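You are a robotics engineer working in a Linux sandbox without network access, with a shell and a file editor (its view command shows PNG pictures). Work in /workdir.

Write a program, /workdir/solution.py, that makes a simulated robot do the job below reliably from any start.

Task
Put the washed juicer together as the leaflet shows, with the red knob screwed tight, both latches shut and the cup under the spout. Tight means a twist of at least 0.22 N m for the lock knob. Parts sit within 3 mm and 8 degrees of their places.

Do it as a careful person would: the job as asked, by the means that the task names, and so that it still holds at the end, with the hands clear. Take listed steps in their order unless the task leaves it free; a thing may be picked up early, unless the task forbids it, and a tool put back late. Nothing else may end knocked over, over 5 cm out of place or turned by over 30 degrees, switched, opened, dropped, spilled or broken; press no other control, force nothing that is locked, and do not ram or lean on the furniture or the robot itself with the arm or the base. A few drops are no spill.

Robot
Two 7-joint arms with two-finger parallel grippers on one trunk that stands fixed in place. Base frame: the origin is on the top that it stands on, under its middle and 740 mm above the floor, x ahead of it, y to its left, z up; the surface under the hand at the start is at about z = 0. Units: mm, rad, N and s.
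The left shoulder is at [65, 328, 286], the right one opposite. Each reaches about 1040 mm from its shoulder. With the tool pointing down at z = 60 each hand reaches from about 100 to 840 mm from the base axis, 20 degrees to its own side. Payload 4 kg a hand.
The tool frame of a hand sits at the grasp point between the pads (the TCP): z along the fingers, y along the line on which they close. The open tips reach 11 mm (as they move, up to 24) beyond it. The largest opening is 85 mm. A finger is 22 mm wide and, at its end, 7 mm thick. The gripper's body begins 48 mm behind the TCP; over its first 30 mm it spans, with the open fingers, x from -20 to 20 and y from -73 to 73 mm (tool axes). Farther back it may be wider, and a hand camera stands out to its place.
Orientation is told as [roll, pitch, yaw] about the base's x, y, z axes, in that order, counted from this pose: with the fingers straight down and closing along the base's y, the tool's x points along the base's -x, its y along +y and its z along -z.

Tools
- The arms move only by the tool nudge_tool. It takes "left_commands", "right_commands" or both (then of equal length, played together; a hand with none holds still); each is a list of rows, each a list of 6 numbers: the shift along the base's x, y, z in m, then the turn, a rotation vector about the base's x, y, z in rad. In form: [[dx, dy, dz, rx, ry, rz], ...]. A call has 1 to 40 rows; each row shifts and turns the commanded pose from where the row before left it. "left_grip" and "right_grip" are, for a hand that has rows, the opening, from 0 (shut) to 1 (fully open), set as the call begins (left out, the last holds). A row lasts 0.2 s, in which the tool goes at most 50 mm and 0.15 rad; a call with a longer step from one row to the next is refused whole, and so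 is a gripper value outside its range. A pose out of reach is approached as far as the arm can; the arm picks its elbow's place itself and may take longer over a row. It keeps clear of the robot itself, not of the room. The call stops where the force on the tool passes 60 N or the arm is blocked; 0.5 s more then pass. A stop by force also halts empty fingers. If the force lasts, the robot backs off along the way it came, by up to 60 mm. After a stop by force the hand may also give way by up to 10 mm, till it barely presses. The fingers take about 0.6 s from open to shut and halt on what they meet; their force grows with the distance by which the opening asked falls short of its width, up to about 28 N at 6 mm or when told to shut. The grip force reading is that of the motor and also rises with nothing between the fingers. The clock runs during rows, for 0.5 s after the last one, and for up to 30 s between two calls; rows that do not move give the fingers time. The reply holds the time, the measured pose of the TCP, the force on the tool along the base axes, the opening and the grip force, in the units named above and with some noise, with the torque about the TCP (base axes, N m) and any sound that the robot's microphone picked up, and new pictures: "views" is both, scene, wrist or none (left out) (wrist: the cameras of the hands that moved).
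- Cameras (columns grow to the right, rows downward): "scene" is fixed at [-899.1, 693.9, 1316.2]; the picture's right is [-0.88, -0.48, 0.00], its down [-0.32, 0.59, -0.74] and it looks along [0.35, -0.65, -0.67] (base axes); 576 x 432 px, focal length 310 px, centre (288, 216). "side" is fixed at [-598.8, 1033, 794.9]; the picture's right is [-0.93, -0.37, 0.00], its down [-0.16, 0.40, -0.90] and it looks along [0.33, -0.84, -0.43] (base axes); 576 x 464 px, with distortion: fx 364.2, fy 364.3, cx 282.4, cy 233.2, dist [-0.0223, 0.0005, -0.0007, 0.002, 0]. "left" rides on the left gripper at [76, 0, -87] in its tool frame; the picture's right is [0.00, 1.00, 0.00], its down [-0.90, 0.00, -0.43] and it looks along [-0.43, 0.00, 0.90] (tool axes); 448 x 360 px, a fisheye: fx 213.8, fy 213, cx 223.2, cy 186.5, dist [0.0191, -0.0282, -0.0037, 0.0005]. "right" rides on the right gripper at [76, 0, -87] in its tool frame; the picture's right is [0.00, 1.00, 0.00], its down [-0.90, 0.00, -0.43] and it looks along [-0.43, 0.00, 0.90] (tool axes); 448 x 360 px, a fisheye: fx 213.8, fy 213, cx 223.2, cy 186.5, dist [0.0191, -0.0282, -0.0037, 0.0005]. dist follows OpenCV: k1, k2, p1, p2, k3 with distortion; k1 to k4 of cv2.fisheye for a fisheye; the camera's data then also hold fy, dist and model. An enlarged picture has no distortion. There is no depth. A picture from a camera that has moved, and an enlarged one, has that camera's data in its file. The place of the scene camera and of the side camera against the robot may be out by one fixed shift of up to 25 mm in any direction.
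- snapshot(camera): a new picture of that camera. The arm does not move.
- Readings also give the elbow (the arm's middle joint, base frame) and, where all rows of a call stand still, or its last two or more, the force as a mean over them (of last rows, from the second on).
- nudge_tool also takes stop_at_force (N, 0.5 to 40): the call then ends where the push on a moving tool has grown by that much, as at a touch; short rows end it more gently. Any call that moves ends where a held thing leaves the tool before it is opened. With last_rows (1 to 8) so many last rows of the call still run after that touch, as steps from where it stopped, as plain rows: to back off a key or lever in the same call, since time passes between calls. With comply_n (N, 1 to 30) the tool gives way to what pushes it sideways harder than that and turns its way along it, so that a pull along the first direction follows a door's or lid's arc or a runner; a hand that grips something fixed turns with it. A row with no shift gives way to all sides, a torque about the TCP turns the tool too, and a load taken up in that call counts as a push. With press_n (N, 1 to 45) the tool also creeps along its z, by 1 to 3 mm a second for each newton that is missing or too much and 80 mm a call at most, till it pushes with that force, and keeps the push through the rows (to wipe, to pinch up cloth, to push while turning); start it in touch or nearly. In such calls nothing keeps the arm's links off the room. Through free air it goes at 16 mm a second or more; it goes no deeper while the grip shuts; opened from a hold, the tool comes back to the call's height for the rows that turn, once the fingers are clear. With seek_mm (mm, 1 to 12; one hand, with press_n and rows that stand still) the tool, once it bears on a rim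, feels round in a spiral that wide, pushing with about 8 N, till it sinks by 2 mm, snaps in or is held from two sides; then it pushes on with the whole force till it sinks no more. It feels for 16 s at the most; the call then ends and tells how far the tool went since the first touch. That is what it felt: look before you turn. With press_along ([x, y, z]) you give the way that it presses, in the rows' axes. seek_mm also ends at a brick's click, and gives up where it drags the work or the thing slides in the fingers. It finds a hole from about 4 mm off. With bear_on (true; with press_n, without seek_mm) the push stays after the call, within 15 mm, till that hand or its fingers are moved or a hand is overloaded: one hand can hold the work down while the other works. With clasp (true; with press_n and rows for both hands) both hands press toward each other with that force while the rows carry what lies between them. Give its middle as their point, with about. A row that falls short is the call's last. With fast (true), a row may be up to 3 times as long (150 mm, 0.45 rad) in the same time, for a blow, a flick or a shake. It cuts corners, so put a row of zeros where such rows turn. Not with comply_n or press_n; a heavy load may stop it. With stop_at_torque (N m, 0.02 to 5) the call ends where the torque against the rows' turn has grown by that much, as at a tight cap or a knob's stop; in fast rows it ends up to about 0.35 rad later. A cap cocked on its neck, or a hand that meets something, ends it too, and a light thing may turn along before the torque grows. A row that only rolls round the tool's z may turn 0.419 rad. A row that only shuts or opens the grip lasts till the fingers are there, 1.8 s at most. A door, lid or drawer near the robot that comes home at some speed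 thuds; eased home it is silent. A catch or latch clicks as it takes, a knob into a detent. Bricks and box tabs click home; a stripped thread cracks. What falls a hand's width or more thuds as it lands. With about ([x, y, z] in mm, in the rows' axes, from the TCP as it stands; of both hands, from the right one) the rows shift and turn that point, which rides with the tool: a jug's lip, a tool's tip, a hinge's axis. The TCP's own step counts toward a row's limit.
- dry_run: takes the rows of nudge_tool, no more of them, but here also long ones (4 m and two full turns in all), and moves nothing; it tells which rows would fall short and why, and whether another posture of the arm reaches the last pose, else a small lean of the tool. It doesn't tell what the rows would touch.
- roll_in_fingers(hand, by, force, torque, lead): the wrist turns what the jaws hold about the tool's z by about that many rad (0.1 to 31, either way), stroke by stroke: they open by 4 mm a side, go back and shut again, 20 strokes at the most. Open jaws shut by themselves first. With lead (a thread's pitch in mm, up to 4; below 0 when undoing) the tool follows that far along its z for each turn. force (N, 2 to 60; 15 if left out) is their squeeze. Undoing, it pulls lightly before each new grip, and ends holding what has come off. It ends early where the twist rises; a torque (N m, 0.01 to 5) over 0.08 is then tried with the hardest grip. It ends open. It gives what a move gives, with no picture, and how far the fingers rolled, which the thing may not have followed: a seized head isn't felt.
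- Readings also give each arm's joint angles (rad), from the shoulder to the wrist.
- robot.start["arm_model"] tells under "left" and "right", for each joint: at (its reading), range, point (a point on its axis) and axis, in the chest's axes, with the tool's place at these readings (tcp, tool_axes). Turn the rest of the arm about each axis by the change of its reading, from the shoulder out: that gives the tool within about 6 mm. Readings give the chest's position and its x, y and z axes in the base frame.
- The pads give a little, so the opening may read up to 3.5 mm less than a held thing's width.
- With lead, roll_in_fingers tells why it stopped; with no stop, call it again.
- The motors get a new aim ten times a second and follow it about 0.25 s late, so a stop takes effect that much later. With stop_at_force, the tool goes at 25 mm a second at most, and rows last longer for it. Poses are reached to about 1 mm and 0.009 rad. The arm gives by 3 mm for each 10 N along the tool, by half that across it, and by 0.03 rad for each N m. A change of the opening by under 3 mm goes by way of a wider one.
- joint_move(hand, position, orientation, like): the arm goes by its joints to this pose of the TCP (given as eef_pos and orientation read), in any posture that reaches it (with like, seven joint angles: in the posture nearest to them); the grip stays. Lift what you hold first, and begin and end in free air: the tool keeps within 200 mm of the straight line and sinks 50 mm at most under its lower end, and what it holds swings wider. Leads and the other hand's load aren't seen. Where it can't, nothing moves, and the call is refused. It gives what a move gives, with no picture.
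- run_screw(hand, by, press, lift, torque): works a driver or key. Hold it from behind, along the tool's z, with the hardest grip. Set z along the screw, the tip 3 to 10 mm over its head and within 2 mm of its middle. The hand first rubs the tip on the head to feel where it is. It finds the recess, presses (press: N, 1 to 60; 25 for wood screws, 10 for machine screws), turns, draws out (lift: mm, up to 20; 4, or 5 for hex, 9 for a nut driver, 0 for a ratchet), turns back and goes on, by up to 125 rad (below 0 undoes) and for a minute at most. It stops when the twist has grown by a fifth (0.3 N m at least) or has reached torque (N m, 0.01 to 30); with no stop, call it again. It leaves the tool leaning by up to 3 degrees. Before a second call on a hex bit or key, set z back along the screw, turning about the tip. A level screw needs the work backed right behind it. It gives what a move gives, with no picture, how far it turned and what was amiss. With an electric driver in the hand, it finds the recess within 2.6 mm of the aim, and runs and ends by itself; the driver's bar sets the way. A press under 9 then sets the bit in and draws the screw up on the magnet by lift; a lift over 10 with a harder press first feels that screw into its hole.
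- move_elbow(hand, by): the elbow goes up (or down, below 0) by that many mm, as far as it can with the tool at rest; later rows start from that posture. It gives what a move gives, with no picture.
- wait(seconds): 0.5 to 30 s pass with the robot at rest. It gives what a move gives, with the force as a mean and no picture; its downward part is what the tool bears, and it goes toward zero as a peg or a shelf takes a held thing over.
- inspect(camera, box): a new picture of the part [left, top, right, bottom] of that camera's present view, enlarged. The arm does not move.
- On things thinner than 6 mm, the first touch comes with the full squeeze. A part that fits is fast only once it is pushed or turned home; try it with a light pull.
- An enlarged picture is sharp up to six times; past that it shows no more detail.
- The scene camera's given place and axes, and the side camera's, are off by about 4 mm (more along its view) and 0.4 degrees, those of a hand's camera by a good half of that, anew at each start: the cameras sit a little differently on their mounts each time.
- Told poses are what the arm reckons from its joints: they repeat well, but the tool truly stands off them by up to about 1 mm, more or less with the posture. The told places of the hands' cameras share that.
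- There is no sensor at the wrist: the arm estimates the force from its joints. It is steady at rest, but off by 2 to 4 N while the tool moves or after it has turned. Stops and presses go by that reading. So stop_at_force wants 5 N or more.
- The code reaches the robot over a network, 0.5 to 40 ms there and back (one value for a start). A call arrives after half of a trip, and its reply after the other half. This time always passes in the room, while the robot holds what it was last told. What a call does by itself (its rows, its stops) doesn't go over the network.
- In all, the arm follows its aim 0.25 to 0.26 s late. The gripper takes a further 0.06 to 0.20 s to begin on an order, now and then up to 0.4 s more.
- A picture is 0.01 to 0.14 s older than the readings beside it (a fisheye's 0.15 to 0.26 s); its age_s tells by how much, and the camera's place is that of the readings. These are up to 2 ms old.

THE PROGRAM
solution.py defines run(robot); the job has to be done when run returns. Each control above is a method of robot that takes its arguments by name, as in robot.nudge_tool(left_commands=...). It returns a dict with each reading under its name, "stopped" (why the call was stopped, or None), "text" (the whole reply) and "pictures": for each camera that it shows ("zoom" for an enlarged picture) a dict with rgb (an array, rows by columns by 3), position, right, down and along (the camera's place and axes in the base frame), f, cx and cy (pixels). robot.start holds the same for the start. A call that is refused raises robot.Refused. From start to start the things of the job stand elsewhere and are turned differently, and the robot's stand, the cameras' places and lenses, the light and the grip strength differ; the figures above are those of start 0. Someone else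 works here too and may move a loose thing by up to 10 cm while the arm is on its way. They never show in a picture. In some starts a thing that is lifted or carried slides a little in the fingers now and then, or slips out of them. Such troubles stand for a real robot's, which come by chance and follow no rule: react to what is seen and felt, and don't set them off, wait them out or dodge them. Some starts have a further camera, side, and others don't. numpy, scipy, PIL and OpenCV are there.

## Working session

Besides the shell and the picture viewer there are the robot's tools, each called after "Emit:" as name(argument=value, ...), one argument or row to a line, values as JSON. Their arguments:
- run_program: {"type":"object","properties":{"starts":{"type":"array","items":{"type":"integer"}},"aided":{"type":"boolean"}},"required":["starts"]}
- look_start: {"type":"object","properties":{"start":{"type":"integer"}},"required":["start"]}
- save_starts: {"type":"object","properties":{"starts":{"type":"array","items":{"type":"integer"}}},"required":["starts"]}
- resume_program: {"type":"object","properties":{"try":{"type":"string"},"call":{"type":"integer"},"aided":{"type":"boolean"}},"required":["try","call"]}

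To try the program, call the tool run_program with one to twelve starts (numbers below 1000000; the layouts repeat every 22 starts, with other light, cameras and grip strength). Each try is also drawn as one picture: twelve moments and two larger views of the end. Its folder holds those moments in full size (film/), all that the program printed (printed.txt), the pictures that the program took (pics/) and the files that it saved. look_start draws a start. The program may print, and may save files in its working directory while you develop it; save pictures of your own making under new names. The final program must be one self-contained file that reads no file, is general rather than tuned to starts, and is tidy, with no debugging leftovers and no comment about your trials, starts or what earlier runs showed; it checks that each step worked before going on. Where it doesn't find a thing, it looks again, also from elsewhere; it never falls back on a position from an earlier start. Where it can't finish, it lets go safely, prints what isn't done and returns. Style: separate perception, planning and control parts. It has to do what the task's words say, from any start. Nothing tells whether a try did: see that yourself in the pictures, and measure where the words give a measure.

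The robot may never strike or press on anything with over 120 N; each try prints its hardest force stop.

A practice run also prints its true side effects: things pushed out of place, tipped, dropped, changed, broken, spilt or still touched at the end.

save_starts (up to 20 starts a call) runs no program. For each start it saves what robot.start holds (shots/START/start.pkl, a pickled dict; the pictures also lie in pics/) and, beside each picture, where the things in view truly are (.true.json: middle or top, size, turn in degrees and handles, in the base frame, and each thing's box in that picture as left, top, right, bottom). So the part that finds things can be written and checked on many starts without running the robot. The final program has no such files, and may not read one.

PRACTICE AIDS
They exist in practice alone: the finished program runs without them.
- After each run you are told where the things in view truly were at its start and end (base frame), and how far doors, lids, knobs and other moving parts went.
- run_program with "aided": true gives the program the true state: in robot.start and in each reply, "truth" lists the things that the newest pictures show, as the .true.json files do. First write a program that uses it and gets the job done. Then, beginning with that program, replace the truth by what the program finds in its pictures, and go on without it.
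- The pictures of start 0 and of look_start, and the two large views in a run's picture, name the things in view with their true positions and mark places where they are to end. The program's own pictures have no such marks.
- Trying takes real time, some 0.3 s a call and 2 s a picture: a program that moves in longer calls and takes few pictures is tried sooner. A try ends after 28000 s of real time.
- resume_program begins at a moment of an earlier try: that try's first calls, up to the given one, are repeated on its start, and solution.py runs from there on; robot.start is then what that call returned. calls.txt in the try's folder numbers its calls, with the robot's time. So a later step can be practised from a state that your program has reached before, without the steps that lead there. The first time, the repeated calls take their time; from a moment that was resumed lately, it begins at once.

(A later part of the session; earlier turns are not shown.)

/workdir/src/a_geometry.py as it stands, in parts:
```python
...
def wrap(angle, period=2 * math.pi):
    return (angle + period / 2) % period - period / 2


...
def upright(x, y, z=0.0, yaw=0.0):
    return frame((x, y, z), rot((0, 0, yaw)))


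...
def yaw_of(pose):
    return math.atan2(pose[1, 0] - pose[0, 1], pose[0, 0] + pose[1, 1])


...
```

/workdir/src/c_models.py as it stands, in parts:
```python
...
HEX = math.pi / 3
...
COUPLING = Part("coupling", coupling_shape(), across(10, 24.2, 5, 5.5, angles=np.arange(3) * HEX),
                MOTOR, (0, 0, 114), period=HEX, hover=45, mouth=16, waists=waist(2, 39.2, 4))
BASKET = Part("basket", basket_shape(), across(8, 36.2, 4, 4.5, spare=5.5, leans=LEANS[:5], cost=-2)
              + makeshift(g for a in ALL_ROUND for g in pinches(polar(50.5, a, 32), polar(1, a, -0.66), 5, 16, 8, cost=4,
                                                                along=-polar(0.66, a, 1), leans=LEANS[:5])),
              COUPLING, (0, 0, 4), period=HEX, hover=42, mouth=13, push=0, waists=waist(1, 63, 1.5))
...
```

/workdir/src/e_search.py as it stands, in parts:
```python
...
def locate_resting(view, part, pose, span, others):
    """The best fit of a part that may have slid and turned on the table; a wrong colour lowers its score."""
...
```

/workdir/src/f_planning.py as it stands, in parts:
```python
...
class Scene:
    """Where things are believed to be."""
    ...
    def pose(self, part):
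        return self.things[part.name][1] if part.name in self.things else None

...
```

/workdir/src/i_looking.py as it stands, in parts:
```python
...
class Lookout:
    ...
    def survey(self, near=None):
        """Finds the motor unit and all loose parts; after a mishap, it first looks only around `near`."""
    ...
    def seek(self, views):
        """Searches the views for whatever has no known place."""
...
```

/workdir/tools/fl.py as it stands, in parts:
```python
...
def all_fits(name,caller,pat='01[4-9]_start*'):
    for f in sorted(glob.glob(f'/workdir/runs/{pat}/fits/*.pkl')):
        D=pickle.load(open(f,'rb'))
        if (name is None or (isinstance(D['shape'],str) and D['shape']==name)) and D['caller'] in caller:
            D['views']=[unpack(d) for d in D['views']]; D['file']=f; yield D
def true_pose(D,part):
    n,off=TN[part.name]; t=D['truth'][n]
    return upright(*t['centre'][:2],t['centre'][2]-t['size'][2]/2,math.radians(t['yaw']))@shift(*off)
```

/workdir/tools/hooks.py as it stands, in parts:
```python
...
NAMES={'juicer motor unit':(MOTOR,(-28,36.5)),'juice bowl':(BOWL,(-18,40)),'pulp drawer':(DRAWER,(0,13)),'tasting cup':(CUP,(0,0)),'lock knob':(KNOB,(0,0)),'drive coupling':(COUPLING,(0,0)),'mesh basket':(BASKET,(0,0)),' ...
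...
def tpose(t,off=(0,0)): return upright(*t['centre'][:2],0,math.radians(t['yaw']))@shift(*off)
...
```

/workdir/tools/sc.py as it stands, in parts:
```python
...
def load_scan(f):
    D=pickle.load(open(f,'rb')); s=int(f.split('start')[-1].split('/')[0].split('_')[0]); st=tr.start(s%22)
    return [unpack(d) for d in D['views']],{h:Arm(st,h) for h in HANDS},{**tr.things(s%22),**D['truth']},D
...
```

```bash
cd /workdir; cat src/j_job.py; cat tools/hooks.py tools/x1.py tools/x3.py
```

```text
from i_looking import *

# ======================================================================================
# Control, part 4: the job
# ======================================================================================

TRIES_PER_STEP = 12
TRIES_AT_SEAT = 4
SCREWING_CALLS = 7
THREAD_PITCH = 1.25
TIGHTENING_TORQUE, LEAST_TORQUE = 0.32, 0.26


class Job:
    def __init__(self, robot):
        self.arms = Arms(robot)
        self.scene, self.lookout = self.arms.scene, Lookout(self.arms)
        self.failed = collections.defaultdict(list)

    def ready(self, name):
        """The hand, with the table to itself and its camera's seat known."""
        hand = self.arms.use(name)
        if not hand.calibrated:
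            self.lookout.calibrate(hand)
        return hand

    # ---- taking and leaving

    def take(self, part, pick):
        """Picks the part up; tells whether it stood as the plan had it."""
        scene, lookout = self.scene, self.lookout
        hand, grasp = self.ready(pick.hand), pick.grasp
        tool = scene.pose(part) @ grasp.tool
        self.arms.travel(hand, shift(*pick.lift) @ tool, pick.opening, [tool])
        lookout.look_round(hand, part)
        above, around = hand.tool, scene.cloud(tool[:3, 3], 300, part.name)
        for span in (14, 6):
            tool = lookout.sight(hand, part, span) @ grasp.tool
            way_in = np.array([shift(*share * pick.lift) @ tool for share in (0.4, 0.2, 0.1, 0)])
            if gap(hand.tool, tool)[1] > 0.35 or scene.clearance(way_in, pick.opening, around).min() < 0.5:
                hand.go(above, within=2.0)
                return False
            hand.go(way_in[0], within=1.2)
        self.seize(hand, part, grasp, tool)
        hand.follow([shift(*pick.lift) @ tool], 18)
        self.check_load(hand)
        return True

    def check_load(self, hand):
        if not self.lookout.sight_load(hand):
            raise Mishap(f"the {hand.load.part.name} cannot be made out in the fingers")

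    def seize(self, hand, part, grasp, tool):
        """Brings the open fingers round the part and shuts them."""
        hand.go(tool, 5, 0.8, stop_at_force=10)
        hand.clasp(grasp.width, part.squeeze)
        note("shut", hand.width, grasp.width, hand.grip_force)
        if not max(grasp.width - 5, 1.0) < hand.width < grasp.width + 3.5 or hand.grip_force < LEAST_HOLD:
            raise Mishap(f"the fingers missed the {part.name}")
        self.scene.take(part)
        hand.load = Load(part, inverse(grasp.tool), grasp)

    def let_go(self, hand, opening, far=False):
        if hand.load is not None:
            self.scene.put(hand.load.part, hand.tool @ hand.load.pose)
            hand.load = None
        hand.grip(opening)
        way = way_out(hand.tool, far)
        hand.follow(way[1:-2], 10)
        hand.follow(way[-1:], 25)

    def carry(self, hand, place):
        """Takes the load to where its way into the place begins."""
        tools = [hand.holding_at(shift(*offset) @ place.target) for offset in (*place.lead, (0, 0, 0))]
        self.arms.travel(hand, tools[0], onward=tools[1:])

    def set_down(self, hand, place):
        part, _, grasp = hand.load
        self.carry(hand, place)
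        doubt = 2 if self.lookout.sight_load(hand) else 25
        hand.follow([hand.holding_at(shift(z=8 + doubt) @ place.target)], 20)
        hand.follow([hand.holding_at(shift(z=1 - doubt) @ place.target)], 2, stop_at_force=7)
        self.let_go(hand, place.opening, not grasp.fits)
        self.scene.put(part, slid(place.target, self.scene.pose(part)))
        self.lookout.sight(hand, part, 8)

    def hand_over(self, giver, meeting):
        """Passes the load to the other hand in the air. Whatever happens, one hand ends parked and empty."""
        arms, scene, part = self.arms, self.scene, giver.load.part
        arms.travel(giver, giver.holding_at(meeting.pose))
        self.check_load(giver)
        tool = giver.tool @ giver.load.pose @ meeting.grasp.tool
        leaving, opening = arms.hold_still(giver), meeting.opening
        try:
            arms.travel(leaving, tool @ shift(z=-HAND_OVER_RUN), opening, [tool])
            leaving.go(tool @ shift(z=-35), 12, 1.0, stop_at_force=10)
            self.seize(leaving, part, meeting.grasp, tool)
            giver.load, leaving, opening = None, giver, meeting.release
        finally:
            leaving.grip(opening)
            leaving.follow([leaving.tool @ shift(z=-HAND_OVER_RUN)], 15)
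            arms.leave_alone(leaving)
        self.check_load(arms.busy)

    # ---- fitting

    def aim(self, hand, place):
        """Lines the load up above its seat; gives the seat."""
        part = hand.load.part
        for _ in range(3):
            self.check_load(hand)
            self.lookout.sight_seat(hand, part)
            seat = self.scene.nearest_seat(part, hand.tool @ hand.load.pose)
            above = hand.holding_at(shift(*place.lead[0]) @ seat)
            distance, angle = gap(hand.tool, above)
            note("aim", distance, angle)
            if distance < 4 and angle < 0.05:
                break
            hand.go(above, within=1.0)
        return seat

    def push_in(self, hand, lead, seat, feeling):
        """Brings the load along the lead and presses it in; tells whether it went all the way."""
        part, tool = hand.load.part, hand.holding_at(seat)
        if len(lead) > 1:
            inward = -unit(lead[1] * (1, 1, 0))
            hand.go(shift(*lead[0]) @ tool, within=1.0)
            hand.go(shift(*lead[1]) @ tool, 5, stop_at_force=12)
            hand.follow([shift(*(inward * 2 + UP * lead[1, 2])) @ tool], 3, stop_at_force=10)
        else:
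            inward = -UP
            hand.go(shift(z=part.mouth + 4) @ tool, 5, stop_at_force=12)
            hand.follow([shift(z=-2 if part.push else -0.7) @ tool], 2, stop_at_force=9)
        note("in", part, Finding(hand.tool @ hand.load.pose, 0, 0), hand.tool[:3, 3] - tool[:3, 3], hand.force, hand.stopped, hand.heard)

        def short():
            return (tool[:3, 3] - hand.tool[:3, 3]) @ inward

        if feeling and short() > 2.5:
            hand.press(inward, 9, seek_mm=4)
            note("sought", hand.tool[:3, 3] - tool[:3, 3], hand.force, hand.stopped, hand.heard)
        for _ in range(4 if part.push else 0):
            before = short()
            hand.press(inward, part.push)
            note("pressed", part, Finding(hand.tool @ hand.load.pose, 0, 0), hand.tool[:3, 3] - tool[:3, 3], hand.force, hand.stopped, hand.heard)
            if before - short() < 0.5 or short() < -3:
                break
        return short() < 4

    def fit_in(self, hand, place):
        """Puts the load into its seat, and takes it out for another try where it is not home."""
        part, _, grasp = hand.load
        self.carry(hand, place)
        for attempt in range(TRIES_AT_SEAT):
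            seat = self.aim(hand, place)
            if self.push_in(hand, place.lead, shift(z=part.thread) @ seat, attempt > 0):
                if part.thread:
                    self.screw(hand, seat)
                self.let_go(hand, place.opening)
                if self.lookout.is_home(hand, part):
                    self.scene.assembly.append(part.name)
                    return
                hand.go(shift(z=45) @ self.scene.pose(part) @ grasp.tool, within=1.0)
                self.seize(hand, part, grasp, self.scene.pose(part) @ grasp.tool)
                if part.thread:
                    self.unscrew(hand)
            self.pull_out(hand, place.lead, seat)
        raise Mishap(f"the {part.name} does not go in")

    def pull_out(self, hand, lead, seat):
        tool = frame(hand.holding_at(seat)[:3, 3], hand.tool[:3, :3])
        if not hand.follow([shift(*offset) @ tool for offset in lead[::-1]], 8):
            raise Mishap(f"the {hand.load.part.name} is stuck")

    def screw(self, hand, seat):
        part, hand.load = hand.load.part, None
        self.scene.put(part, seat)
        for call in range(SCREWING_CALLS):
            turned = hand.roll(31, TIGHTENING_TORQUE if call < SCREWING_CALLS - 2 else LEAST_TORQUE, THREAD_PITCH)
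            note("rolled", turned, hand.stopped, hand.tool[:3, 3])
            if "twist" in hand.stopped and turned < 0.5:
                return
        raise Mishap(f"the {part.name} does not get tight")

    def unscrew(self, hand):
        for _ in range(SCREWING_CALLS):
            hand.roll(-31, 2 * TIGHTENING_TORQUE, -THREAD_PITCH)
            note("unrolled", hand.stopped, hand.tool[:3, 3], hand.width)
            if hand.width < hand.load.grasp.width + 2:
                return
        raise Mishap(f"the {hand.load.part.name} does not come off")

    # ---- the steps

    def get_ready(self):
        for name in HANDS:
            self.arms.park(self.arms.use(name))
        self.lookout.survey()
        return True

    def assemble(self, part):
        """Takes one more move towards fitting the part; tells whether it is home."""
        move = plan_step(self.scene, part, self.failed[part])
        if move is None:
            self.scene.clutter = self.scene.clutter[:0]
            raise Mishap(f"there is no way to handle the {part.name}")
        pick, place, home, meeting = move
        note("plan", part.name, pick.hand, pick.opening, pick.lift, pick.grasp.tool[:3, 3], pick.grasp.tool[:3, 2], pick.grasp.width, place.lead, place.opening, home)
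        try:
            if self.take(part, pick):
                if meeting is not None:
                    self.hand_over(self.arms.busy, meeting)
                (self.fit_in if home else self.set_down)(self.arms.busy, place)
        except Mishap:
            self.failed[part].append(pick.grasp)
            raise
        return part.name in self.scene.assembly

    def shut_latch(self, side):
        """Pushes one latch home with the shut fingers; tells whether it took."""
        scene = self.scene
        plan = plan_latch(scene, side)
        if plan is None:
            raise Mishap("there is no way to reach the latch")
        hand, before = self.ready(plan[0]), scene.pose(MOTOR)
        self.arms.travel(hand, shift(z=60) @ before @ plan[1][0], 0, before @ plan[1][[0, -1]])
        self.lookout.sight_assembly(hand, apply(scene.pose(MOTOR), (0, 0, 180)), 70)
        tools = scene.pose(MOTOR) @ plan[1]
        hand.go(tools[0], 5, 1.0, stop_at_force=10)
        hand.follow(tools[1:], 3, stop_at_force=25)
        clicked = "click" in hand.heard
        note("latch", side, (inverse(tools[-1]) @ hand.tool)[:3, 3], hand.force, hand.stopped, hand.heard)
        hand.follow([shift(*12 * side * scene.pose(MOTOR)[:3, 0]) @ hand.tool], 6)
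        hand.follow([shift(z=60) @ hand.tool], 25)
        shut = self.lookout.is_shut(hand, side) or clicked
        if shut:
            scene.put_latch(side, 0.0)
        return shut

    def steps(self):
        """The leaflet's steps, each as its name and a call that tells whether it is done."""
        steps = [(f"fit the {part.name}", functools.partial(self.assemble, part)) for part in PARTS]
        latches = [(f"shut the latch {where}", functools.partial(self.shut_latch, side))
                   for side, where in ((1, "by the spout"), (-1, "opposite the spout"))]
        after_cover = PARTS.index(COVER) + 1
        return [("find the parts", self.get_ready)] + steps[:after_cover] + latches + steps[after_cover:]

    # ---- the whole

    def free_hand(self):
        """Stands what the busy hand holds on the table, or opens it and backs off."""
        hand = self.arms.busy
        if hand.load is not None:
            part, held, grasp = hand.load
            place = plan_set_down(self.scene, hand.name, hand.tool[:3, 3], part, grasp._replace(tool=inverse(held)))
            if place is not None:
                return self.set_down(hand, place)
            hand.follow([shift(z=-hand.tool[2, 3]) @ hand.tool], 5, stop_at_force=7)
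        self.let_go(hand, hand.width + 10)

    def achieve(self, step):
        """Tries a step till it is done, and takes stock after each mishap."""
        trouble = None
        for _ in range(TRIES_PER_STEP):
            try:
                if trouble is not None:
                    self.free_hand()
                    self.lookout.survey(trouble)
                    trouble = None
                if step():
                    return
            except Mishap as mishap:
                note("MISHAP", mishap)
                print(f"Trying again: {mishap}.")
                trouble = self.arms.busy.tool[:3, 3]
        raise Lost("too many tries failed")

    def work(self):
        steps = self.steps()
        try:
            while steps:
                self.achieve(steps[0][1])
                del steps[0]
        except Lost as reason:
            note("GIVING UP", reason)
            print(f"Giving up, {reason}. Not done: {'; '.join(name for name, _ in steps)}.")
        self.withdraw()

    def withdraw(self):
        """Leaves the hands empty and clear of the work."""
        hand = self.arms.busy
        try:
            if hand.load is not None:
                self.free_hand()
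            self.arms.park(hand)
        except Mishap as mishap:
            print(f"The {hand.name} hand could not withdraw: {mishap}.")


def run(robot):
    Job(robot).work()
# ---- dev hooks
import sys, time, pickle, json, glob, traceback, re, resource
cv2.setNumThreads(1)
np.set_printoptions(precision=2, suppress=True, linewidth=200)
NAMES={'juicer motor unit':(MOTOR,(-28,36.5)),'juice bowl':(BOWL,(-18,40)),'pulp drawer':(DRAWER,(0,13)),'tasting cup':(CUP,(0,0)),'lock knob':(KNOB,(0,0)),'drive coupling':(COUPLING,(0,0)),'mesh basket':(BASKET,(0,0)),'food pusher':(PUSHER,(0,0)),'seal collar':(COLLAR,(0,0)),'feed dish':(DISH,(0,0)),'spout tip':(TIP,(0,0)),'juicer cover':(COVER,(0,40))}
TRUE_NAME={p.name:(n,o) for n,(p,o) in NAMES.items()}
class DEV: truth={}; log=None; calls=0; clock=0; n=0; job=None
class Proxy:
    def __init__(s,r): s._r=r; s.start=r.start; s.Refused=r.Refused; s._see(r.start)
    def _see(s,r):
        for t in r.get('truth',[]): DEV.truth[t['name']]=dict(t,call=DEV.calls)
        DEV.clock=r.get('clock',DEV.clock)
    def __getattr__(s,n):
        def f(**k):
            a={x:(f'{len(v)}rows sum{np.round(np.sum(v,0)*[1e3,1e3,1e3,1,1,1],2).tolist()}' if x.endswith('commands') else np.round(v,2).tolist() if not isinstance(v,str) else v) for x,v in k.items()}
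            try: r=getattr(s._r,n)(**k)
            except s.Refused as e:
                DEV.calls+=1; DEV.log.write(f'      . {DEV.calls} {n} {a} REFUSED {e}\n'); raise
            DEV.calls+=1; s._see(r)
            h=k.get('hand') or ('left' if 'left_commands' in k else 'right')
            extra={x:v for x,v in r.items() if x not in('text','pictures','truth','clock') and not x.startswith(('left_','right_','chest')) and v is not None}
            rd='' if h+'_eef_pos' not in r else f"p{np.array(r[h+'_eef_pos'])} F{np.array(r[h+'_contact_force'])} T{np.array(r[h+'_ft_torque'])} w{r[h+'_width']}/{r[h+'_grip_force']} q{np.array(r[h+'_joint angles'])}"
            if n=='inspect': extra=''
            DEV.log.write(f'      . {DEV.calls} t{DEV.clock} {n} {a} {rd} {extra}\n'); DEV.log.flush()
            return r
        return f
def true_err(part,pose):
    n,off=TRUE_NAME.get(part.name,(0,0)); t=DEV.truth.get(n)
    if t is None: return ''
    c=apply(pose,(-off[0],-off[1],t['size'][2]/2)); y=wrap(yaw_of(pose)-math.radians(t['yaw']),part.period) if part.period else 0
    return f"err{c-t['centre']} yaw{math.degrees(y):.1f} tilt{math.degrees(tilt_of(pose)):.1f}/{t['tilt']} age{DEV.calls-t['call']}"
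def note(*w):
    if w[0]=='revisit' and not w[2].points: return
    out=[]; part=None
    for x in w:
        if isinstance(x,Part): part=x; out.append(x.name)
        elif isinstance(x,Finding) and x.pose is None: out.append('-')
        elif isinstance(x,Finding): out.append(f"#{DEV.n} at{x.pose[:3,3]} s{x.score:.2f} n{x.points} {true_err(part,x.pose) if part else ''}")
        elif isinstance(x,float): out.append(f'{x:.3f}')
        else: out.append(str(x).replace('\n',' '))
    DEV.log.write(f'[{DEV.calls} t{DEV.clock:.0f} c{time.process_time():.0f}] '+' '.join(out)+'\n'); DEV.log.flush()
def overlay(v,shape,pose,others):
    im=v.rgb.copy(); t=Trace(v,shape,pose,others)
    if len(t):
        for p,s in zip(t.drawn(pose)[1],t.support(pose)): im[int(round(p[1])),int(round(p[0]))]=(0,255,255) if s>.5 else (255,0,255)
    return im
def pack(v): return dict(png=cv2.imencode('.png',v.rgb)[1],f=v.f,cx=v.centre[0],cy=v.centre[1],told=v.told,mount=v.mount.copy(),blockers=v.blockers.astype(np.float32))
_locate=locate
def locate(views,shape,pose,span,swing,loose,others=None,about=None,enough=SURE):
    r=_locate(views,shape,pose,span,swing,loose,others,about,enough)
    if sys._getframe(2).f_code.co_name in('<listcomp>','recognise') or sys._getframe(1).f_code.co_name=='locate_held': return r
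    return keep(r,views,shape,pose,others,span,swing,loose,about)
_held=locate_held
def locate_held(view,part,pose,tool): return keep(_held(view,part,pose,tool),[view],part.shape,pose,None,about=tool)
_seated=locate_seated
def locate_seated(views,part,seat,others): return keep(_seated(views,part,seat,others),views,part.shape,seat,others)
_scan=Lookout.scan
def scan(self,st):
    V=_scan(self,st); pickle.dump(dict(views=[pack(v) for v in V],truth=DEV.truth,things={n:p for n,(s,p) in self.scene.things.items()},assembly=self.scene.assembly),open(f'scan{DEV.calls:04d}.pkl','wb')); return V
Lookout.scan=scan
def keep(r,views,shape,pose,others,span=0,swing=0,loose=None,about=None):
    DEV.n+=1
    os.makedirs('fits',exist_ok=True)
    name=[p.name for p in PARTS+(MOTOR,) if p.shape is shape]
    pickle.dump(dict(views=[pack(v) for v in views],shape=name[0] if name else vars(shape),pose=pose,span=span,swing=swing,loose=loose,others=None if others is None else others.astype(np.float32),about=about,result=tuple(r),truth=DEV.truth,
        caller=sys._getframe(1).f_code.co_name,things={n:p for n,(s,p) in DEV.job.scene.things.items()},tools={n:(h.tool,h.width) for n,h in DEV.job.arms.hands.items()}),open(f'fits/{DEV.n:03d}.pkl','wb'))
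    for k,v in enumerate(views): cv2.imwrite(f'fits/{DEV.n:03d}{"abcdefgh"[k%8]}.png',overlay(v,shape,r.pose,others)[...,::-1])
    return r
def tpose(t,off=(0,0)): return upright(*t['centre'][:2],0,math.radians(t['yaw']))@shift(*off)
def saved_truth(s):
    T={}
    for f in glob.glob(f'/workdir/shots/{s}/pics/*.true.json'):
        for t in json.load(open(f))['things']: T[t['name']]=t
    return T
def start_number(): return int(os.getcwd().split('start')[-1].split('_')[0])
def report():
    T=DEV.truth
    if 'juicer motor unit' not in T: return
    DEV.log.write('TRUTH '+json.dumps(T)+'\n')
def dev_run(robot,body):
    DEV.log=open('log.txt','w'); robot=Proxy(robot); t0=time.time()
    try:
        DEV.job=job=Job(robot); body(job)
    except Exception as e:
        DEV.log.write(traceback.format_exc()); print('EXC',repr(e)[:150])
    try: report()
    except Exception as e: print('report',repr(e))
    print(f'clock {DEV.clock:.0f} real {time.time()-t0:.0f} cpu {time.process_time():.0f} mem {resource.getrusage(0).ru_maxrss>>10}')
def run(robot): dev_run(robot,Job.work)
def drops(job):
    sc,lo,arms=job.scene,job.lookout,job.arms; rng=np.random.default_rng(start_number())
    job.get_ready(); done=[]
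    for part in [PUSHER,CUP,DRAWER,KNOB,TIP,COUPLING,COLLAR,DISH,BASKET,KNOB,COVER,BOWL][::1]:
        if part in done: continue
        try:
            h=Handling(sc,part,sc.pose(part)); spots=free_spots(sc,part,sc.pose(part)[:3,3]); z=rng.uniform(90,250)
            spot=spots[rng.integers(min(2,len(spots)))]
            b=h.best([upright(*spot,z,a)@turn(*rng.normal(0,.12,2))@shift(*-part.middle[:2]) for a in ALL_ROUND[::2]],[(0.,[UP*5])])
            if b is None or not job.take(part,b[1]): note('skip',part); continue
            hand=arms.busy; v=polar(rng.uniform(20,48),rng.uniform(0,6.28)); tool=hand.holding_at(b[2].target)
            arms.travel(hand,shift(*-2.5*v)@tool); hand.load=None; done.append(part)
            hand.nudge([[*(v/1000),0,0,0]]*4,min(85,hand.width+30)); hand.nudge([STILL]*8)
            hand.robot.snapshot(camera=hand.name); hand.robot.snapshot(camera='scene')
            t=DEV.truth[TRUE_NAME[part.name][0]]; note('DROP',part,z,np.linalg.norm(v)*5,'moved',np.array(t['centre'][:2])-spot,t['centre'][2],'tilt',t['tilt'],'age',DEV.calls-t['call'])
            sc.put(part,tpose(t,TRUE_NAME[part.name][1])); hand.follow([shift(z=60)@hand.tool])
        except Mishap as m:
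            note('MISHAP',m)
            try: job.free_hand(); lo.survey(arms.busy.tool[:3,3])
            except (Mishap,Lost) as m: note('MISHAP',m)
            if sc.pose(part) is None: sc.put(part,tpose(DEV.truth[TRUE_NAME[part.name][0]]))
    lo.scan(survey_rounds()[0]); close=[]
    for part in done:
        t=DEV.truth[TRUE_NAME[part.name][0]]
        if t['tilt']<10: continue
        tools=np.array([frame((*t['centre'][:2],t['centre'][2]+100),rot(UP*a)@turn(y=l)[:3,:3]@TOOL_DOWN) for a in ALL_ROUND[::2] for l in(0,.5,-.5)])
        c,name,k=min((sc.reach(n,tools)[0][k]+(k%3>0)+100*(sc.clearance(tools[k:k+1],50,sc.cloud(tools[k,:3,3],250,spacing=8.))[0]<8),n,k) for n in HANDS for k in range(len(tools)))
        if c>50: continue
        try:
            hand=arms.use(name); arms.travel(hand,tools[k],60); hand.nudge([STILL])
            close.append((part.name,pack(lo.look(hand,t['centre'],part.radius+14)),dict(DEV.truth[TRUE_NAME[part.name][0]])))
        except Mishap as m: note('MISHAP',m)
    pickle.dump(close,open('close.pkl','wb'))
def run(robot): dev_run(robot,drops)
```

```bash
cd /workdir; cat tools/s4.py; echo ------; cat tools/r1.py; echo -----; cat tools/r3.py; echo ----; cat tools/p4.py; echo ----; cat tools/common.py tools/sc.py tools/sv.py; cat tools/ctx.sh; cat tools/fl.py
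```

```text
from sc import *
import e_search
# per-part true/false margins on saved scans, with all other things known from the truth
TN={p.name:(n,o) for n,(p,o) in NAMES.items()}
LOG=[]; _r=e_search.recognise
def rec(*a):
    f=_r(*a); LOG.append(f); return f
e_search.recognise=rec; e_search.SURE=2
parts=eval(sys.argv[1]); files=sum((sorted(glob.glob('/workdir/runs/'+g)) for g in sys.argv[2:]),[])
for f in files:
    V,arms,T,D=load_scan(f); out=[]
    for p in parts:
        sc=Scene(arms); fill(sc,T); sc.take(p); LOG.clear()
        O=None; O=Overview(V,(-120,-1150),(780,950),np.concatenate([sh.solid(q) for sh,q in sc.things.values()]))
        B=search(O,p,sc.things.values()); n,off=TN[p.name]; tp=tpose(T[n],off); F=LOG
        d=[np.linalg.norm(x.pose[:2,3]-tp[:2,3]) for x in F]; good=[x.score for x,e in zip(F,d) if e<12]; bad=sorted([x for x,e in zip(F,d) if e>=12],key=lambda x:-x.score)
        tints=[np.round(v.tint(sh.solid(x.pose)),2) for x in [_r(V,p,tp,None)] for v in V if v.inside(v.project(tp[:3,3]),20) for sh,t in p.colours if v.tint(sh.solid(x.pose)) is not None][:4]
        out.append(f"{p.name.split()[-1][:4]} {max(good+[0])*100:.0f}/{bad[0].score*100:.0f}@{bad[0].pose[:2,3].round()} r{np.argmin(d)} {' '.join(map(str,tints)) if len(parts)==1 else ''}")
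    print(f[14:],'|'.join(out),flush=True)
------
"""rest search on drop runs: python3 r1.py start scan"""
from sc import *
s=int(sys.argv[1]); f=sorted(glob.glob(f'/workdir/runs/020_start{s}/scan*.pkl'))
V,arms,T,D=load_scan(f[int(sys.argv[2])]); sc=Scene(arms); fill(sc,T)
eyes=np.array([v.eye[:2] for v in V])
for n,(p,off) in NAMES.items():
    t=T[n]
    if t['tilt']>10 : sc.take(p)
todo=[(n,p) for n,(p,o) in NAMES.items() if sc.pose(p) is None]
known=np.concatenate([sh.solid(po) for sh,po in sc.things.values()])
O=Overview(V,(-130,eyes[:,1].min()-330),(790,eyes[:,1].max()+330),known)
for n,p in todo:
    t=T[n]; print(p.name,t['centre'],t['tilt'])
    for r in p.rests:
        t0=time.time(); b=search(O,p,r,sc.things.values(),lambda q:1.0)
        if b.pose is not None: print('   ',round(math.degrees(tilt_of(r.pose))),f'{b.score:.2f}',b.points,'off',apply(b.pose,p.middle)-t['centre'],f'{time.time()-t0:.1f}s')
-----
from sc import *
import e_search
s=int(sys.argv[1]); f=sorted(glob.glob(f'/workdir/runs/020_start{s}/scan*.pkl'))
V,arms,T,D=load_scan(f[int(sys.argv[2])]); sc=Scene(arms); fill(sc,T); p=eval(sys.argv[3])
eyes=np.array([v.eye[:2] for v in V])
for n,(q,off) in NAMES.items():
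    if T[n]['tilt']>10 : sc.take(q)
    if q is p: t=T[n]
known=np.concatenate([sh.solid(po) for sh,po in sc.things.values()])
O=Overview(V,(-130,eyes[:,1].min()-330),(790,eyes[:,1].max()+330),known)
ims=[]
for k in eval(sys.argv[4]):
    r=p.rests[k]; C=O.candidates(r.shape,r.period,60)@r.pose; d=[np.linalg.norm(apply(c,p.middle)[:2]-t['centre'][:2]) for c in C]
    print(k,round(math.degrees(tilt_of(r.pose))),'rank',np.argmin(d),min(d))
    for c in [C[np.argmin(d)]]+([search(O,p,r,sc.things.values(),lambda q:1.0).pose] if len(sys.argv)>5 else []):
        if c is None: continue
        m=apply(c,p.middle)
        for v in V:
            if v.inside(v.project(m),-0.3*p.radius/v.scale(m)):
                b=locate_resting(v,p,c,9,known); print('   ',m,f'{b.score:.2f}',b.points,[v.tint(sh.solid(b.pose)) for sh,_ in p.colours])
                if b.points>20:
                    u=v.project(m); h=int(1.5*p.radius/v.scale(m))
                    ims.append(cv2.resize(cv2.getRectSubPix(overlay(v,p.shape,b.pose,known),(2*h,2*h),tuple(map(float,u))),(290,290),interpolation=cv2.INTER_CUBIC))
tile(ims[:12],'/workdir/view/a.png',4,1)
----
"""offline righting plans: python3 p4.py layouts"""
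from common import *
import time
exec(open('p3.py').read().split('for s in eval')[0])
for s in eval(sys.argv[1]):
    rng=np.random.default_rng(s); out=[]; t0=time.time()
    for p in PARTS:
        if len(sys.argv)>2 and p not in eval(sys.argv[2]): continue
        for r in p.rests[1:]:
            sc=scene_of(s); spot=free_spots(sc,p,sc.pose(p)[:3,3])[0] if rng.random()<.5 else apply(sc.pose(p),p.middle)[:2]
            sc.put(p,upright(*spot,0,rng.uniform(0,6.28))@r.pose)
            m=plan_step(sc,p); tag=f"{p.name.split()[-1][:3]}{round(math.degrees(tilt_of(r.pose)))}"
            if m is None: out.append(tag+'--'+str(len(fallen_grasps(p,sc.pose(p))))); continue
            a,b=m.pick.hand,other_hand(m.pick.hand); g,k=m.pick.grasp,m.meeting.grasp
            t=shift(*m.pick.lift)@sc.pose(p)@g.tool; ta=m.meeting.pose@g.tool; tb=m.meeting.pose@k.tool; sc.take(p)
            w0,qa=trip(sc,a,t,sc.reach(a,t)[1][0],ta,g.width,apply(inverse(g.tool),p.shape.skin(8.)))
            sc.idle[a]=sc.arms[a].balls(ta,sc.arms[a].forward(qa[None])[1][0]); sc.things['h']=(hand_shape(round(g.width))+p.shape.moved(inverse(g.tool)),ta)
            rb=sc.rest_pose(b); w1,qb=trip(sc,b,rb,sc.reach(b,rb)[1][0],tb@shift(z=-90),85,None,[tb])
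            sc.idle[b]=sc.arms[b].balls(tb,sc.arms[b].forward(qb[None])[1][0]); sc.things['h']=(hand_shape(round(k.width))+p.shape.moved(inverse(k.tool)),tb)
            w2,_=trip(sc,a,ta@shift(z=-90),qa,sc.rest_pose(a),m.meeting.release); del sc.things['h']; sc.idle[a]=sc.rest_balls(a)
            w3,_=trip(sc,b,tb,qb,shift(z=70)@m.place.target@k.tool,k.width,apply(inverse(k.tool),p.shape.skin(8.)),[m.place.target@k.tool])
            out.append(f"{tag}{a[0]} {w0}/{w1}/{w2}/{w3}")
    print(s,'; '.join(out),'|',round(time.time()-t0),flush=True)
----
import sys; sys.path[:0]=['/workdir/src','/workdir/tools']
from f_planning import *
import truth as tr
NAMES={'juicer motor unit':(MOTOR,(-28,36.5)),'juice bowl':(BOWL,(-18,40)),'pulp drawer':(DRAWER,(0,13)),'tasting cup':(CUP,(0,0)),'lock knob':(KNOB,(0,0)),'drive coupling':(COUPLING,(0,0)),'mesh basket':(BASKET,(0,0)),'food pusher':(PUSHER,(0,0)),'seal collar':(COLLAR,(0,0)),'feed dish':(DISH,(0,0)),'spout tip':(TIP,(0,0)),'juicer cover':(COVER,(0,40))}
def tpose(t,off=(0,0)): return upright(*t['centre'][:2],t['foot_top_z'][0] if 'foot_top_z' in t else 0,math.radians(t['yaw']))@shift(*off)
def fill(sc,T):
    for n,t in T.items():
        if n in NAMES: sc.put(NAMES[n][0],tpose(t,NAMES[n][1]))
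        elif 'leaflet' in n: sc.things[n]=(LEAFLET.shape,tpose(t)); sc.wall=t['centre'][0]+100
    M=sc.pose(MOTOR)
    if 'juicer leaflet' not in sc.things:
        sc.things['juicer leaflet']=(LEAFLET.shape,upright(M[0,3]+270,M[1,3]-210,0,-math.pi/2)); sc.wall=max(M[0,3]+370,700)
    for s in(1,-1): sc.put_latch(s,LATCH_OPEN)
    sc.mark_out_table(); sc.busy='right'
def scene_of(s):
    st=tr.start(s); sc=Scene({h:Arm(st,h) for h in HANDS}); fill(sc,tr.things(s))
    sc.idle={h:sc.rest_balls(h) for h in HANDS}; return sc
from sv import *
def load_scan(f):
    D=pickle.load(open(f,'rb')); s=int(f.split('start')[-1].split('/')[0].split('_')[0]); st=tr.start(s%22)
    return [unpack(d) for d in D['views']],{h:Arm(st,h) for h in HANDS},{**tr.things(s%22),**D['truth']},D
def overlay(v,shape,pose,others=None,im=None):
    im=v.rgb.copy() if im is None else im; t=Trace(v,shape,pose,others)
    if len(t):
        for p,s in zip(t.drawn(pose)[1],t.support(pose)): cv2.circle(im,(int(round(p[0])),int(round(p[1]))),1 if len(sys.argv)>9 else 0,(0,255,255) if s>.5 else (255,0,255),-1)
    return im
from common import *
import pickle,time,glob,sys
from tile import tile
cv2.setNumThreads(1); np.set_printoptions(precision=2,suppress=True,linewidth=200)
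def unpack(d):
    return View(dict(rgb=cv2.imdecode(d['png'],1),f=d['f'],cx=d['cx'],cy=d['cy'],position=d['told'][:3,3],right=d['told'][:3,0],down=d['told'][:3,1],along=d['told'][:3,2]),d['mount'],d['blockers'])
def load(s):
    D=pickle.load(open(sorted(glob.glob(f'/workdir/runs/*_start{s}/survey.pkl'))[-1],'rb')); st=tr.start(s%22)
    return [unpack(d) for d in D['views']],{h:Arm(st,h) for h in HANDS},{**tr.things(s%22),**D['truth']}
if __name__=='__main__':
    V,_,T=load(int(sys.argv[1])); print([round(v.f) for v in V])
    tile([(v.rgb*(1-0.4*v.covered(v.blockers)[...,None])).astype(np.uint8) for v in V[0::2]+V[1::2]],'/workdir/view/a.png',7,0.62)
#!/bin/bash
# ctx.sh RUN pattern before after [nth]
n=$(grep -n -E "$2" /workdir/runs/$1/log.txt | grep -v TRUTH | sed -n "${5:-1}p" | cut -d: -f1)
sed -n "$((n-$3>0?n-$3:1)),$((n+$4))p" /workdir/runs/$1/log.txt | grep -v -E "inspect|^TRUTH" | sed -E "s/\{\"(left|right) joints allow[^]]*\],? ?//; s/'(left|right)_commands': //; s/'hand': //; s/, 'like': \[[^]]*\]//; s/nudge_tool //; s/ T\[[^]]*\]//; s/ +/ /g" | cut -c1-${W:-230}
from sv import *
import glob
BY={p.name:p for p in PARTS+(MOTOR,)}
TN={p.name:(n,o) for n,(p,o) in NAMES.items()}
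def load_fit(f):
    D=pickle.load(open(f,'rb')); D['views']=[unpack(d) for d in D['views']]; D['file']=f; return D
def all_fits(name,caller,pat='01[4-9]_start*'):
    for f in sorted(glob.glob(f'/workdir/runs/{pat}/fits/*.pkl')):
        D=pickle.load(open(f,'rb'))
        if (name is None or (isinstance(D['shape'],str) and D['shape']==name)) and D['caller'] in caller:
            D['views']=[unpack(d) for d in D['views']]; D['file']=f; yield D
def true_pose(D,part):
    n,off=TN[part.name]; t=D['truth'][n]
    return upright(*t['centre'][:2],t['centre'][2]-t['size'][2]/2,math.radians(t['yaw']))@shift(*off)
```

```bash
cd /workdir; ls runs | tr '\n' ' ' | cut -c1-3000; echo; ls runs/019_*/scan*.pkl | head -40; du -sh runs; df -h /workdir | tail -1; free -m
```

```text
003_start1 004_start1 005_start1 006_start1 007_start21 008_start14 008_start9 009_start0 009_start1 009_start12 009_start13 009_start18 009_start21 009_start3 009_start5 009_start6 009_start7 009_start8 009_start9 010_start9 011_start14 011_start19 012_start22 012_start23 012_start24 012_start25 012_start26 012_start27 012_start28 012_start29 012_start30 012_start31 012_start32 013_start33 013_start34 013_start35 013_start36 013_start37 013_start38 013_start39 013_start40 013_start41 013_start42 013_start43 014_start0 014_start14 014_start19 014_start21 015_start22 015_start23 015_start25 015_start30 015_start32 015_start33 015_start35 015_start36 015_start40 015_start43 016_start43 017_start36 018_start36 019_start36 020_start44 020_start50 020_start58 020_start63 020_start65 

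2.9G	runs
/dev/vda        252G  4.8G   77G   6% /
               total        used        free      shared  buff/cache   available
Mem:            3984         345        3594          13         271        3638
Swap:              0           0           0ls: cannot access 'runs/019_*/scan*.pkl': No such file or directory
```

```bash
cd /workdir; export OMP_NUM_THREADS=1 OPENBLAS_NUM_THREADS=1; ls runs/015_*/scan*.pkl runs/020_*/scan*.pkl | tr '\n' ' '; cat > tools/s5.py <<'E'
"""offline first survey with the real Lookout.seek on saved scans: python3 s5.py glob..."""
from sc import *
import i_looking, types
from i_looking import Lookout
LOG=[]
def note(*w):
    if w[0]=='found': LOG.append((w[1],w[2]))
i_looking.note=note
for g in sys.argv[1:]:
  for d in sorted(glob.glob('/workdir/runs/'+g)):
    fs=sorted(glob.glob(d+'/scan*.pkl')) or sorted(glob.glob(d+'/survey.pkl'))
    V,arms,T,D=load_scan(fs[0]); sc=Scene(arms); lo=Lookout(types.SimpleNamespace(scene=sc)); LOG.clear(); t0=time.time()
    lo.seek(V); out=[]
    for p,f in LOG:
        n,off=[(n,o) for n,(q,o) in NAMES.items() if q is p][0]
        if f.pose is None: out.append(f'{p.name.split()[-1][:4]} MISSING'); continue
        tp=tpose(T[n],off); e=np.linalg.norm(f.pose[:2,3]-tp[:2,3]); y=abs(wrap(yaw_of(f.pose)-yaw_of(tp),p.period)) if p.period else 0
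        out.append(f"{p.name.split()[-1][:4]} {f.score*100:.0f}"+(f' WRONG {e:.0f} {math.degrees(y):.0f}' if e>12 or y>.2 else ''))
    print(d[14:],'|'.join(out),f'{time.time()-t0:.0f}s',flush=True)
E
cd tools; (timeout 550 python3 s5.py '015_start*' > /tmp/a.txt 2>&1 &  timeout 550 python3 s5.py '013_start*' '020_start*' > /tmp/b.txt 2>&1; wait); cat /tmp/a.txt /tmp/b.txt | cut -c1-220
```

```text
runs/015_start22/scan0037.pkl runs/015_start23/scan0037.pkl runs/015_start23/scan0445.pkl runs/015_start25/scan0037.pkl runs/015_start30/scan0037.pkl runs/015_start30/scan0299.pkl runs/015_start32/scan0037.pkl runs/015_start33/scan0037.pkl runs/015_start33/scan0374.pkl runs/015_start33/scan0410.pkl runs/015_start33/scan0446.pkl runs/015_start33/scan0472.pkl runs/015_start35/scan0036.pkl runs/015_start35/scan0072.pkl runs/015_start35/scan0126.pkl runs/015_start35/scan0161.pkl runs/015_start35/scan0192.pkl runs/015_start35/scan0226.pkl runs/015_start35/scan0262.pkl runs/015_start35/scan0288.pkl runs/015_start36/scan0036.pkl runs/015_start36/scan0108.pkl runs/015_start40/scan0037.pkl runs/015_start40/scan0089.pkl runs/015_start40/scan0124.pkl runs/015_start40/scan0160.pkl runs/015_start40/scan0186.pkl runs/015_start43/scan0037.pkl runs/015_start43/scan0067.pkl runs/020_start44/scan0037.pkl runs/020_start44/scan0102.pkl runs/020_start44/scan0201.pkl runs/020_start44/scan0237.pkl runs/020_start44/scan0273.pkl runs/020_start44/scan0299.pkl runs/020_start50/scan0037.pkl runs/020_start50/scan0073.pkl runs/020_start50/scan0109.pkl runs/020_start50/scan0145.pkl runs/020_start50/scan0171.pkl runs/020_start50/scan0330.pkl runs/020_start50/scan0365.pkl runs/020_start50/scan0401.pkl runs/020_start50/scan0427.pkl runs/020_start58/scan0036.pkl runs/020_start58/scan0122.pkl runs/020_start58/scan0157.pkl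 runs/020_start58/scan0193.pkl runs/020_start58/scan0219.pkl runs/020_start63/scan0037.pkl runs/020_start63/scan0212.pkl runs/020_start63/scan0248.pkl runs/020_start63/scan0284.pkl runs/020_start63/scan0310.pkl runs/020_start65/scan0037.pkl runs/020_start65/scan0218.pkl runs/020_start65/scan0254.pkl runs/020_start65/scan0290.pkl runs/020_start65/scan0316.pkl 015_start22 unit 84|bowl 80|dish 73|bask 70|cove 71|draw 67|coll 73|cup 71|push 76|knob 78|coup 65|tip 60 26s
015_start23 unit 73|bowl 74|dish 78|bask 78|cove 75|draw 69|coll 86|cup 84|push 74|knob 69|coup 72|tip 76 23s
015_start25 unit 82|bowl 85|dish 82|bask 83|cove 77|draw 71|coll 88|cup 73|push 81|knob 79|coup 73|tip 55 23s
015_start30 unit 89|bowl 88|dish 60|bask 71 WRONG 2 18|cove 69|draw 71|coll 83|cup 83|push 73|knob 83|coup 65|tip 73 27s
015_start32 unit 82|bowl 77|dish 74|bask 82|cove 64|draw 67|coll 84|cup 91|push 75|knob 80|coup 69|tip 70 24s
015_start33 unit 85|bowl 71|dish 76|bask 84|cove 74|draw 73|coll 80|cup 81|push 76|knob 81|coup 73|tip 60 23s
015_start35 unit 83|bowl 76|dish 76|bask 82|cove 75|draw 65|coll 85|cup 80|push 81|knob 79|coup 72|tip 68 24s
015_start36 unit 87|bowl 82|dish 76|bask 70 WRONG 4 27|cove 59|draw 67|coll 87|cup 74|push 77|knob 82|coup 74|tip 76 22s
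015_start40 unit 91|bowl 83|dish 68|bask 88|cove 76|draw 68|coll 85|cup 76|push 76|knob 73|coup 76|tip 67 27s
015_start43 unit 80|bowl 81|dish 74|bask 77|cove 65|draw 62|coll 86|cup 77|push 70|knob 83|coup 78|tip 78 24s
013_start33 unit 86|bowl 70|dish 77|bask 85|cove 74|draw 72|coll 81|cup 83|push 77|knob 80|coup 76|tip 63 21s
013_start34 unit 83|bowl 83|dish 78|bask 85|cove 79|draw 69|coll 88|cup 77|push 78|knob 73|coup 78|tip 87 18s
013_start35 unit 83|bowl 77|dish 78|bask 81|cove 75|draw 63|coll 85|cup 78|push 79|knob 78|coup 73|tip 61 20s
013_start36 unit 86|bowl 81|dish 76|bask 80 WRONG 1 16|cove 60|draw 66|coll 88|cup 79|push 75|knob 77|coup 73|tip 77 21s
013_start37 unit 73|bowl 89|dish 79|bask 85|cove 76|draw 68|coll 86|cup 78|push 79|knob 80|coup 70|tip 76 18s
013_start38 unit 71|bowl 86|dish 84|bask 84|cove 74|draw 69|coll 88|cup 80|push 72|knob 81|coup 75|tip 80 18s
013_start39 unit 86|bowl 81|dish 76|bask 75 WRONG 6 13|cove 70|draw 67|coll 85|cup 79|push 80|knob 81|coup 74|tip 79 18s
013_start40 unit 89|bowl 82|dish 76|bask 81|cove 76|draw 67|coll 86|cup 78|push 77|knob 73|coup 78|tip 71 21s
013_start41 unit 84|bowl 78|dish 77|bask 69|cove 63|draw 63|coll 84|cup 84|push 71|knob 83|coup 73|tip 73 24s
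013_start42 unit 85|bowl 85|dish 85|bask 84|cove 79|draw 69|coll 83|cup 84|push 77|knob 79|coup 74|tip 67 20s
013_start43 unit 84|bowl 85|dish 75|bask 75|cove 65|draw MISSING|coll 86|cup 82|push 69|knob 82|coup 75|tip 78 21s
020_start44 unit 86|bowl 79|dish 85|bask 81|cove 76|draw 75|coll 84|cup 85|push 80|knob 72|coup 72|tip 65 24s
020_start50 unit 82|bowl 77|dish 81|bask 73|cove 70|draw 69|coll 86|cup 82|push 74|knob 78|coup 69|tip 83 22s
020_start58 unit 77|bowl 69|dish 68|bask 75|cove 73|draw 55|coll 83|cup 79|push 74|knob 75|coup 65|tip 70 29s
020_start63 unit 80|bowl 77|dish 70|bask 77|cove 76|draw 60|coll 81|cup 83|push 70|knob 81|coup 73|tip 79 23s
020_start65 unit 85|bowl 82|dish 77|bask 80|cove 72|draw 64|coll 86|cup 81|push 81|knob 79|coup 75|tip 76 21s
```

```bash
cd /workdir/tools; export OMP_NUM_THREADS=1 OPENBLAS_NUM_THREADS=1; grep -h -E "(found|sight|load|check) basket" ../runs/015_start{30,36,22,40}/log.txt | cut -c1-170; cat > t2.py <<'E'
from fl import *
for part in (BASKET,COUPLING):
  for D in all_fits(part.name,('locate_resting',),'01[5-9]_start*'):
    v=D['views'][0]; tp=true_pose(D,part); p=D['result'][0]; out=[]
    for a in np.radians([0,10,20,30,-20,-10]):
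        f=locate_resting(v,part,upright(*p[:3,3],yaw_of(tp)+a),D['span'],D['others']); out.append(f'{f.score:.2f}/{math.degrees(wrap(yaw_of(f.pose)-yaw_of(tp),HEX)):.0f}')
    print(part.name,D['file'][14:],D['span'],' '.join(out))
E
timeout 500 python3 t2.py
```

```text
[37 t48 c33] found basket #0 at[ 636.24 -106.54    0.  ] s0.71 n479 err[-0.76  1.46  0.  ] yaw-18.9 tilt0.0/0 age0
[261 t469 c122] sight basket #52 at[ 636.55 -108.38   -0.88] s0.90 n609 err[-0.55 -0.3  -0.88] yaw0.4 tilt0.4/0 age0
[263 t471 c122] sight basket #53 at[ 636.65 -106.82    0.1 ] s0.92 n566 err[-0.55  1.24  0.1 ] yaw0.2 tilt0.6/0 age0
[268 t477 c123] load basket #54 at[ 638.77 -105.12   94.72] s0.63 n549 err[ 1.99  2.3  -3.3 ] yaw0.7 tilt2.7/3 age0 slid [-0.62  2.69  2.83] [ 2.36 -0.58 -1.22] 5.900
[271 t482 c124] load basket #55 at[ 408.19 -280.34  163.  ] s0.86 n585 err[-0.61  0.83  0.  ] yaw0.3 tilt0.8/1 age0 slid [ 0.9   2.86 -0.62] [ 2.39  0.3  -1.14] 5.900
[282 t492 c127] check basket #58 at[ 410.65 -280.54  117.66] s0.86 n907 err[-0.39  0.59 -0.34] yaw0.5 tilt0.4/0 age0 [-0.55 -0.37 -0.9 ] 1.067 0.007
[36 t53 c30] found basket #0 at[579.65  -3.9    0.  ] s0.74 n487 err[-4.35  0.1   0.  ] yaw-26.3 tilt0.0/0 age0
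[283 t462 c121] sight basket #60 at[586.08  -3.89  -1.75] s0.87 n581 err[ 2.08  0.14 -1.75] yaw-6.8 tilt0.1/0 age0
[285 t464 c122] sight basket #61 at[586.18  -3.38  -1.49] s0.91 n550 err[ 2.15  0.63 -1.49] yaw-0.7 tilt0.1/0 age0
[291 t472 c122] load basket #62 at[586.25  -3.43  95.21] s0.91 n541 err[ 1.83  0.45 -0.8 ] yaw-0.4 tilt1.3/1 age0 slid [-0.06  0.9  -0.48] [ 1.26 -0.18 -0.38] 5.500
[294 t475 c122] load basket #63 at[ 415.27 -187.74  159.11] s0.91 n537 err[ 1.32 -0.77 -0.89] yaw-0.7 tilt0.2/0 age0 slid [-0.23  0.92 -0.93] [ 1.06 -0.17 -0.48] 5.500
[304 t485 c125] check basket #66 at[ 417.15 -189.58  117.18] s0.91 n870 err[ 1.16 -0.54 -0.82] yaw-0.9 tilt0.2/0 age0 [ 0.78 -0.35 -1.01] 1.337 0.005
[37 t54 c30] found basket #0 at[593.94 -21.99   0.  ] s0.76 n423 err[-0.06  1.01  0.  ] yaw7.1 tilt0.0/0 age0
[230 t402 c108] sight basket #47 at[595.9  -23.82  -1.21] s0.94 n604 err[ 1.91 -0.87 -1.21] yaw-0.0 tilt0.2/0 age0
[232 t404 c108] sight basket #48 at[596.18 -24.64  -0.97] s0.95 n562 err[ 2.21 -1.72 -0.97] yaw-0.3 tilt0.3/0 age0
[236 t410 c110] load basket #49 at[591.81 -24.9   95.05] s0.27 n532 err[16.44 -5.72 45.04] yaw9.3 tilt2.0/46 age0 slid [-0.12 -0.87 -3.85] [ 1.97 -1.05 -0.21] 4.100
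[238 t413 c111] load basket #50 at[527.63  14.34  75.74] s0.26 n639 err[19.73  0.87 50.66] yaw13.6 tilt5.2/46 age0 slid [ 6.19 -0.45 -7.02] [-0.43  6.29 -0.13] 4.100
[240 t416 c112] load basket #51 at[540.51  38.78  67.01] s0.28 n592 err[32.27 10.05 41.89] yaw13.9 tilt6.4/46 age0 slid [19.83 -0.46  3.67] [-0.99  7.46  0.26] 4.100
[242 t417 c113] load basket #52 at[539.82  40.94  69.26] s0.29 n615 err[31.54 11.36 43.04] yaw16.0 tilt8.7/46 age0 slid [17.69 -0.16  1.68] [-0.04 10.58 -0.2 ] 4.100
[244 t419 c114] load basket #53 at[540.66  38.87  67.11] s0.27 n600 err[32.36  9.68 40.94] yaw14.5 tilt7.7/46 age0 slid [18.58 -0.51  4.29] [-0.54  8.9   0.46] 4.100
[246 t421 c115] load basket #54 at[525.61  30.66  79.24] s0.28 n651 err[18.6   3.43 53.24] yaw10.2 tilt0.7/46 age0 slid [ 13.64  -0.41 -11.87] [0.2  0.59 0.23] 4.100
[248 t423 c117] load basket #55 at[537.91  36.03  68.8 ] s0.27 n649 err[29.32  5.99 42.49] yaw16.6 tilt10.4/46 age0 slid [10.71 -0.1   2.98] [-0.3  12.28  0.26] 4.100
[250 t425 c118] load basket #56 at[529.98  15.47  71.54] s0.25 n544 err[ 23.5  -10.34  45.5 ] yaw16.1 tilt3.9/46 age0 slid [0.09 4.42 1.04] [-0.35  0.06 -7.23] 4.100
[252 t427 c119] load basket #57 at[539.07  35.39  67.95] s0.28 n643 err[30.37  5.42 41.64] yaw16.8 tilt10.4/46 age0 slid [10.55  0.09  4.63] [-0.7  12.38  0.05] 4.100
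[37 t56 c28] found basket #0 at[437.55 -51.75   0.  ] s0.87 n353 err[-0.45  3.25  0.  ] yaw3.1 tilt0.0/0 age0
```

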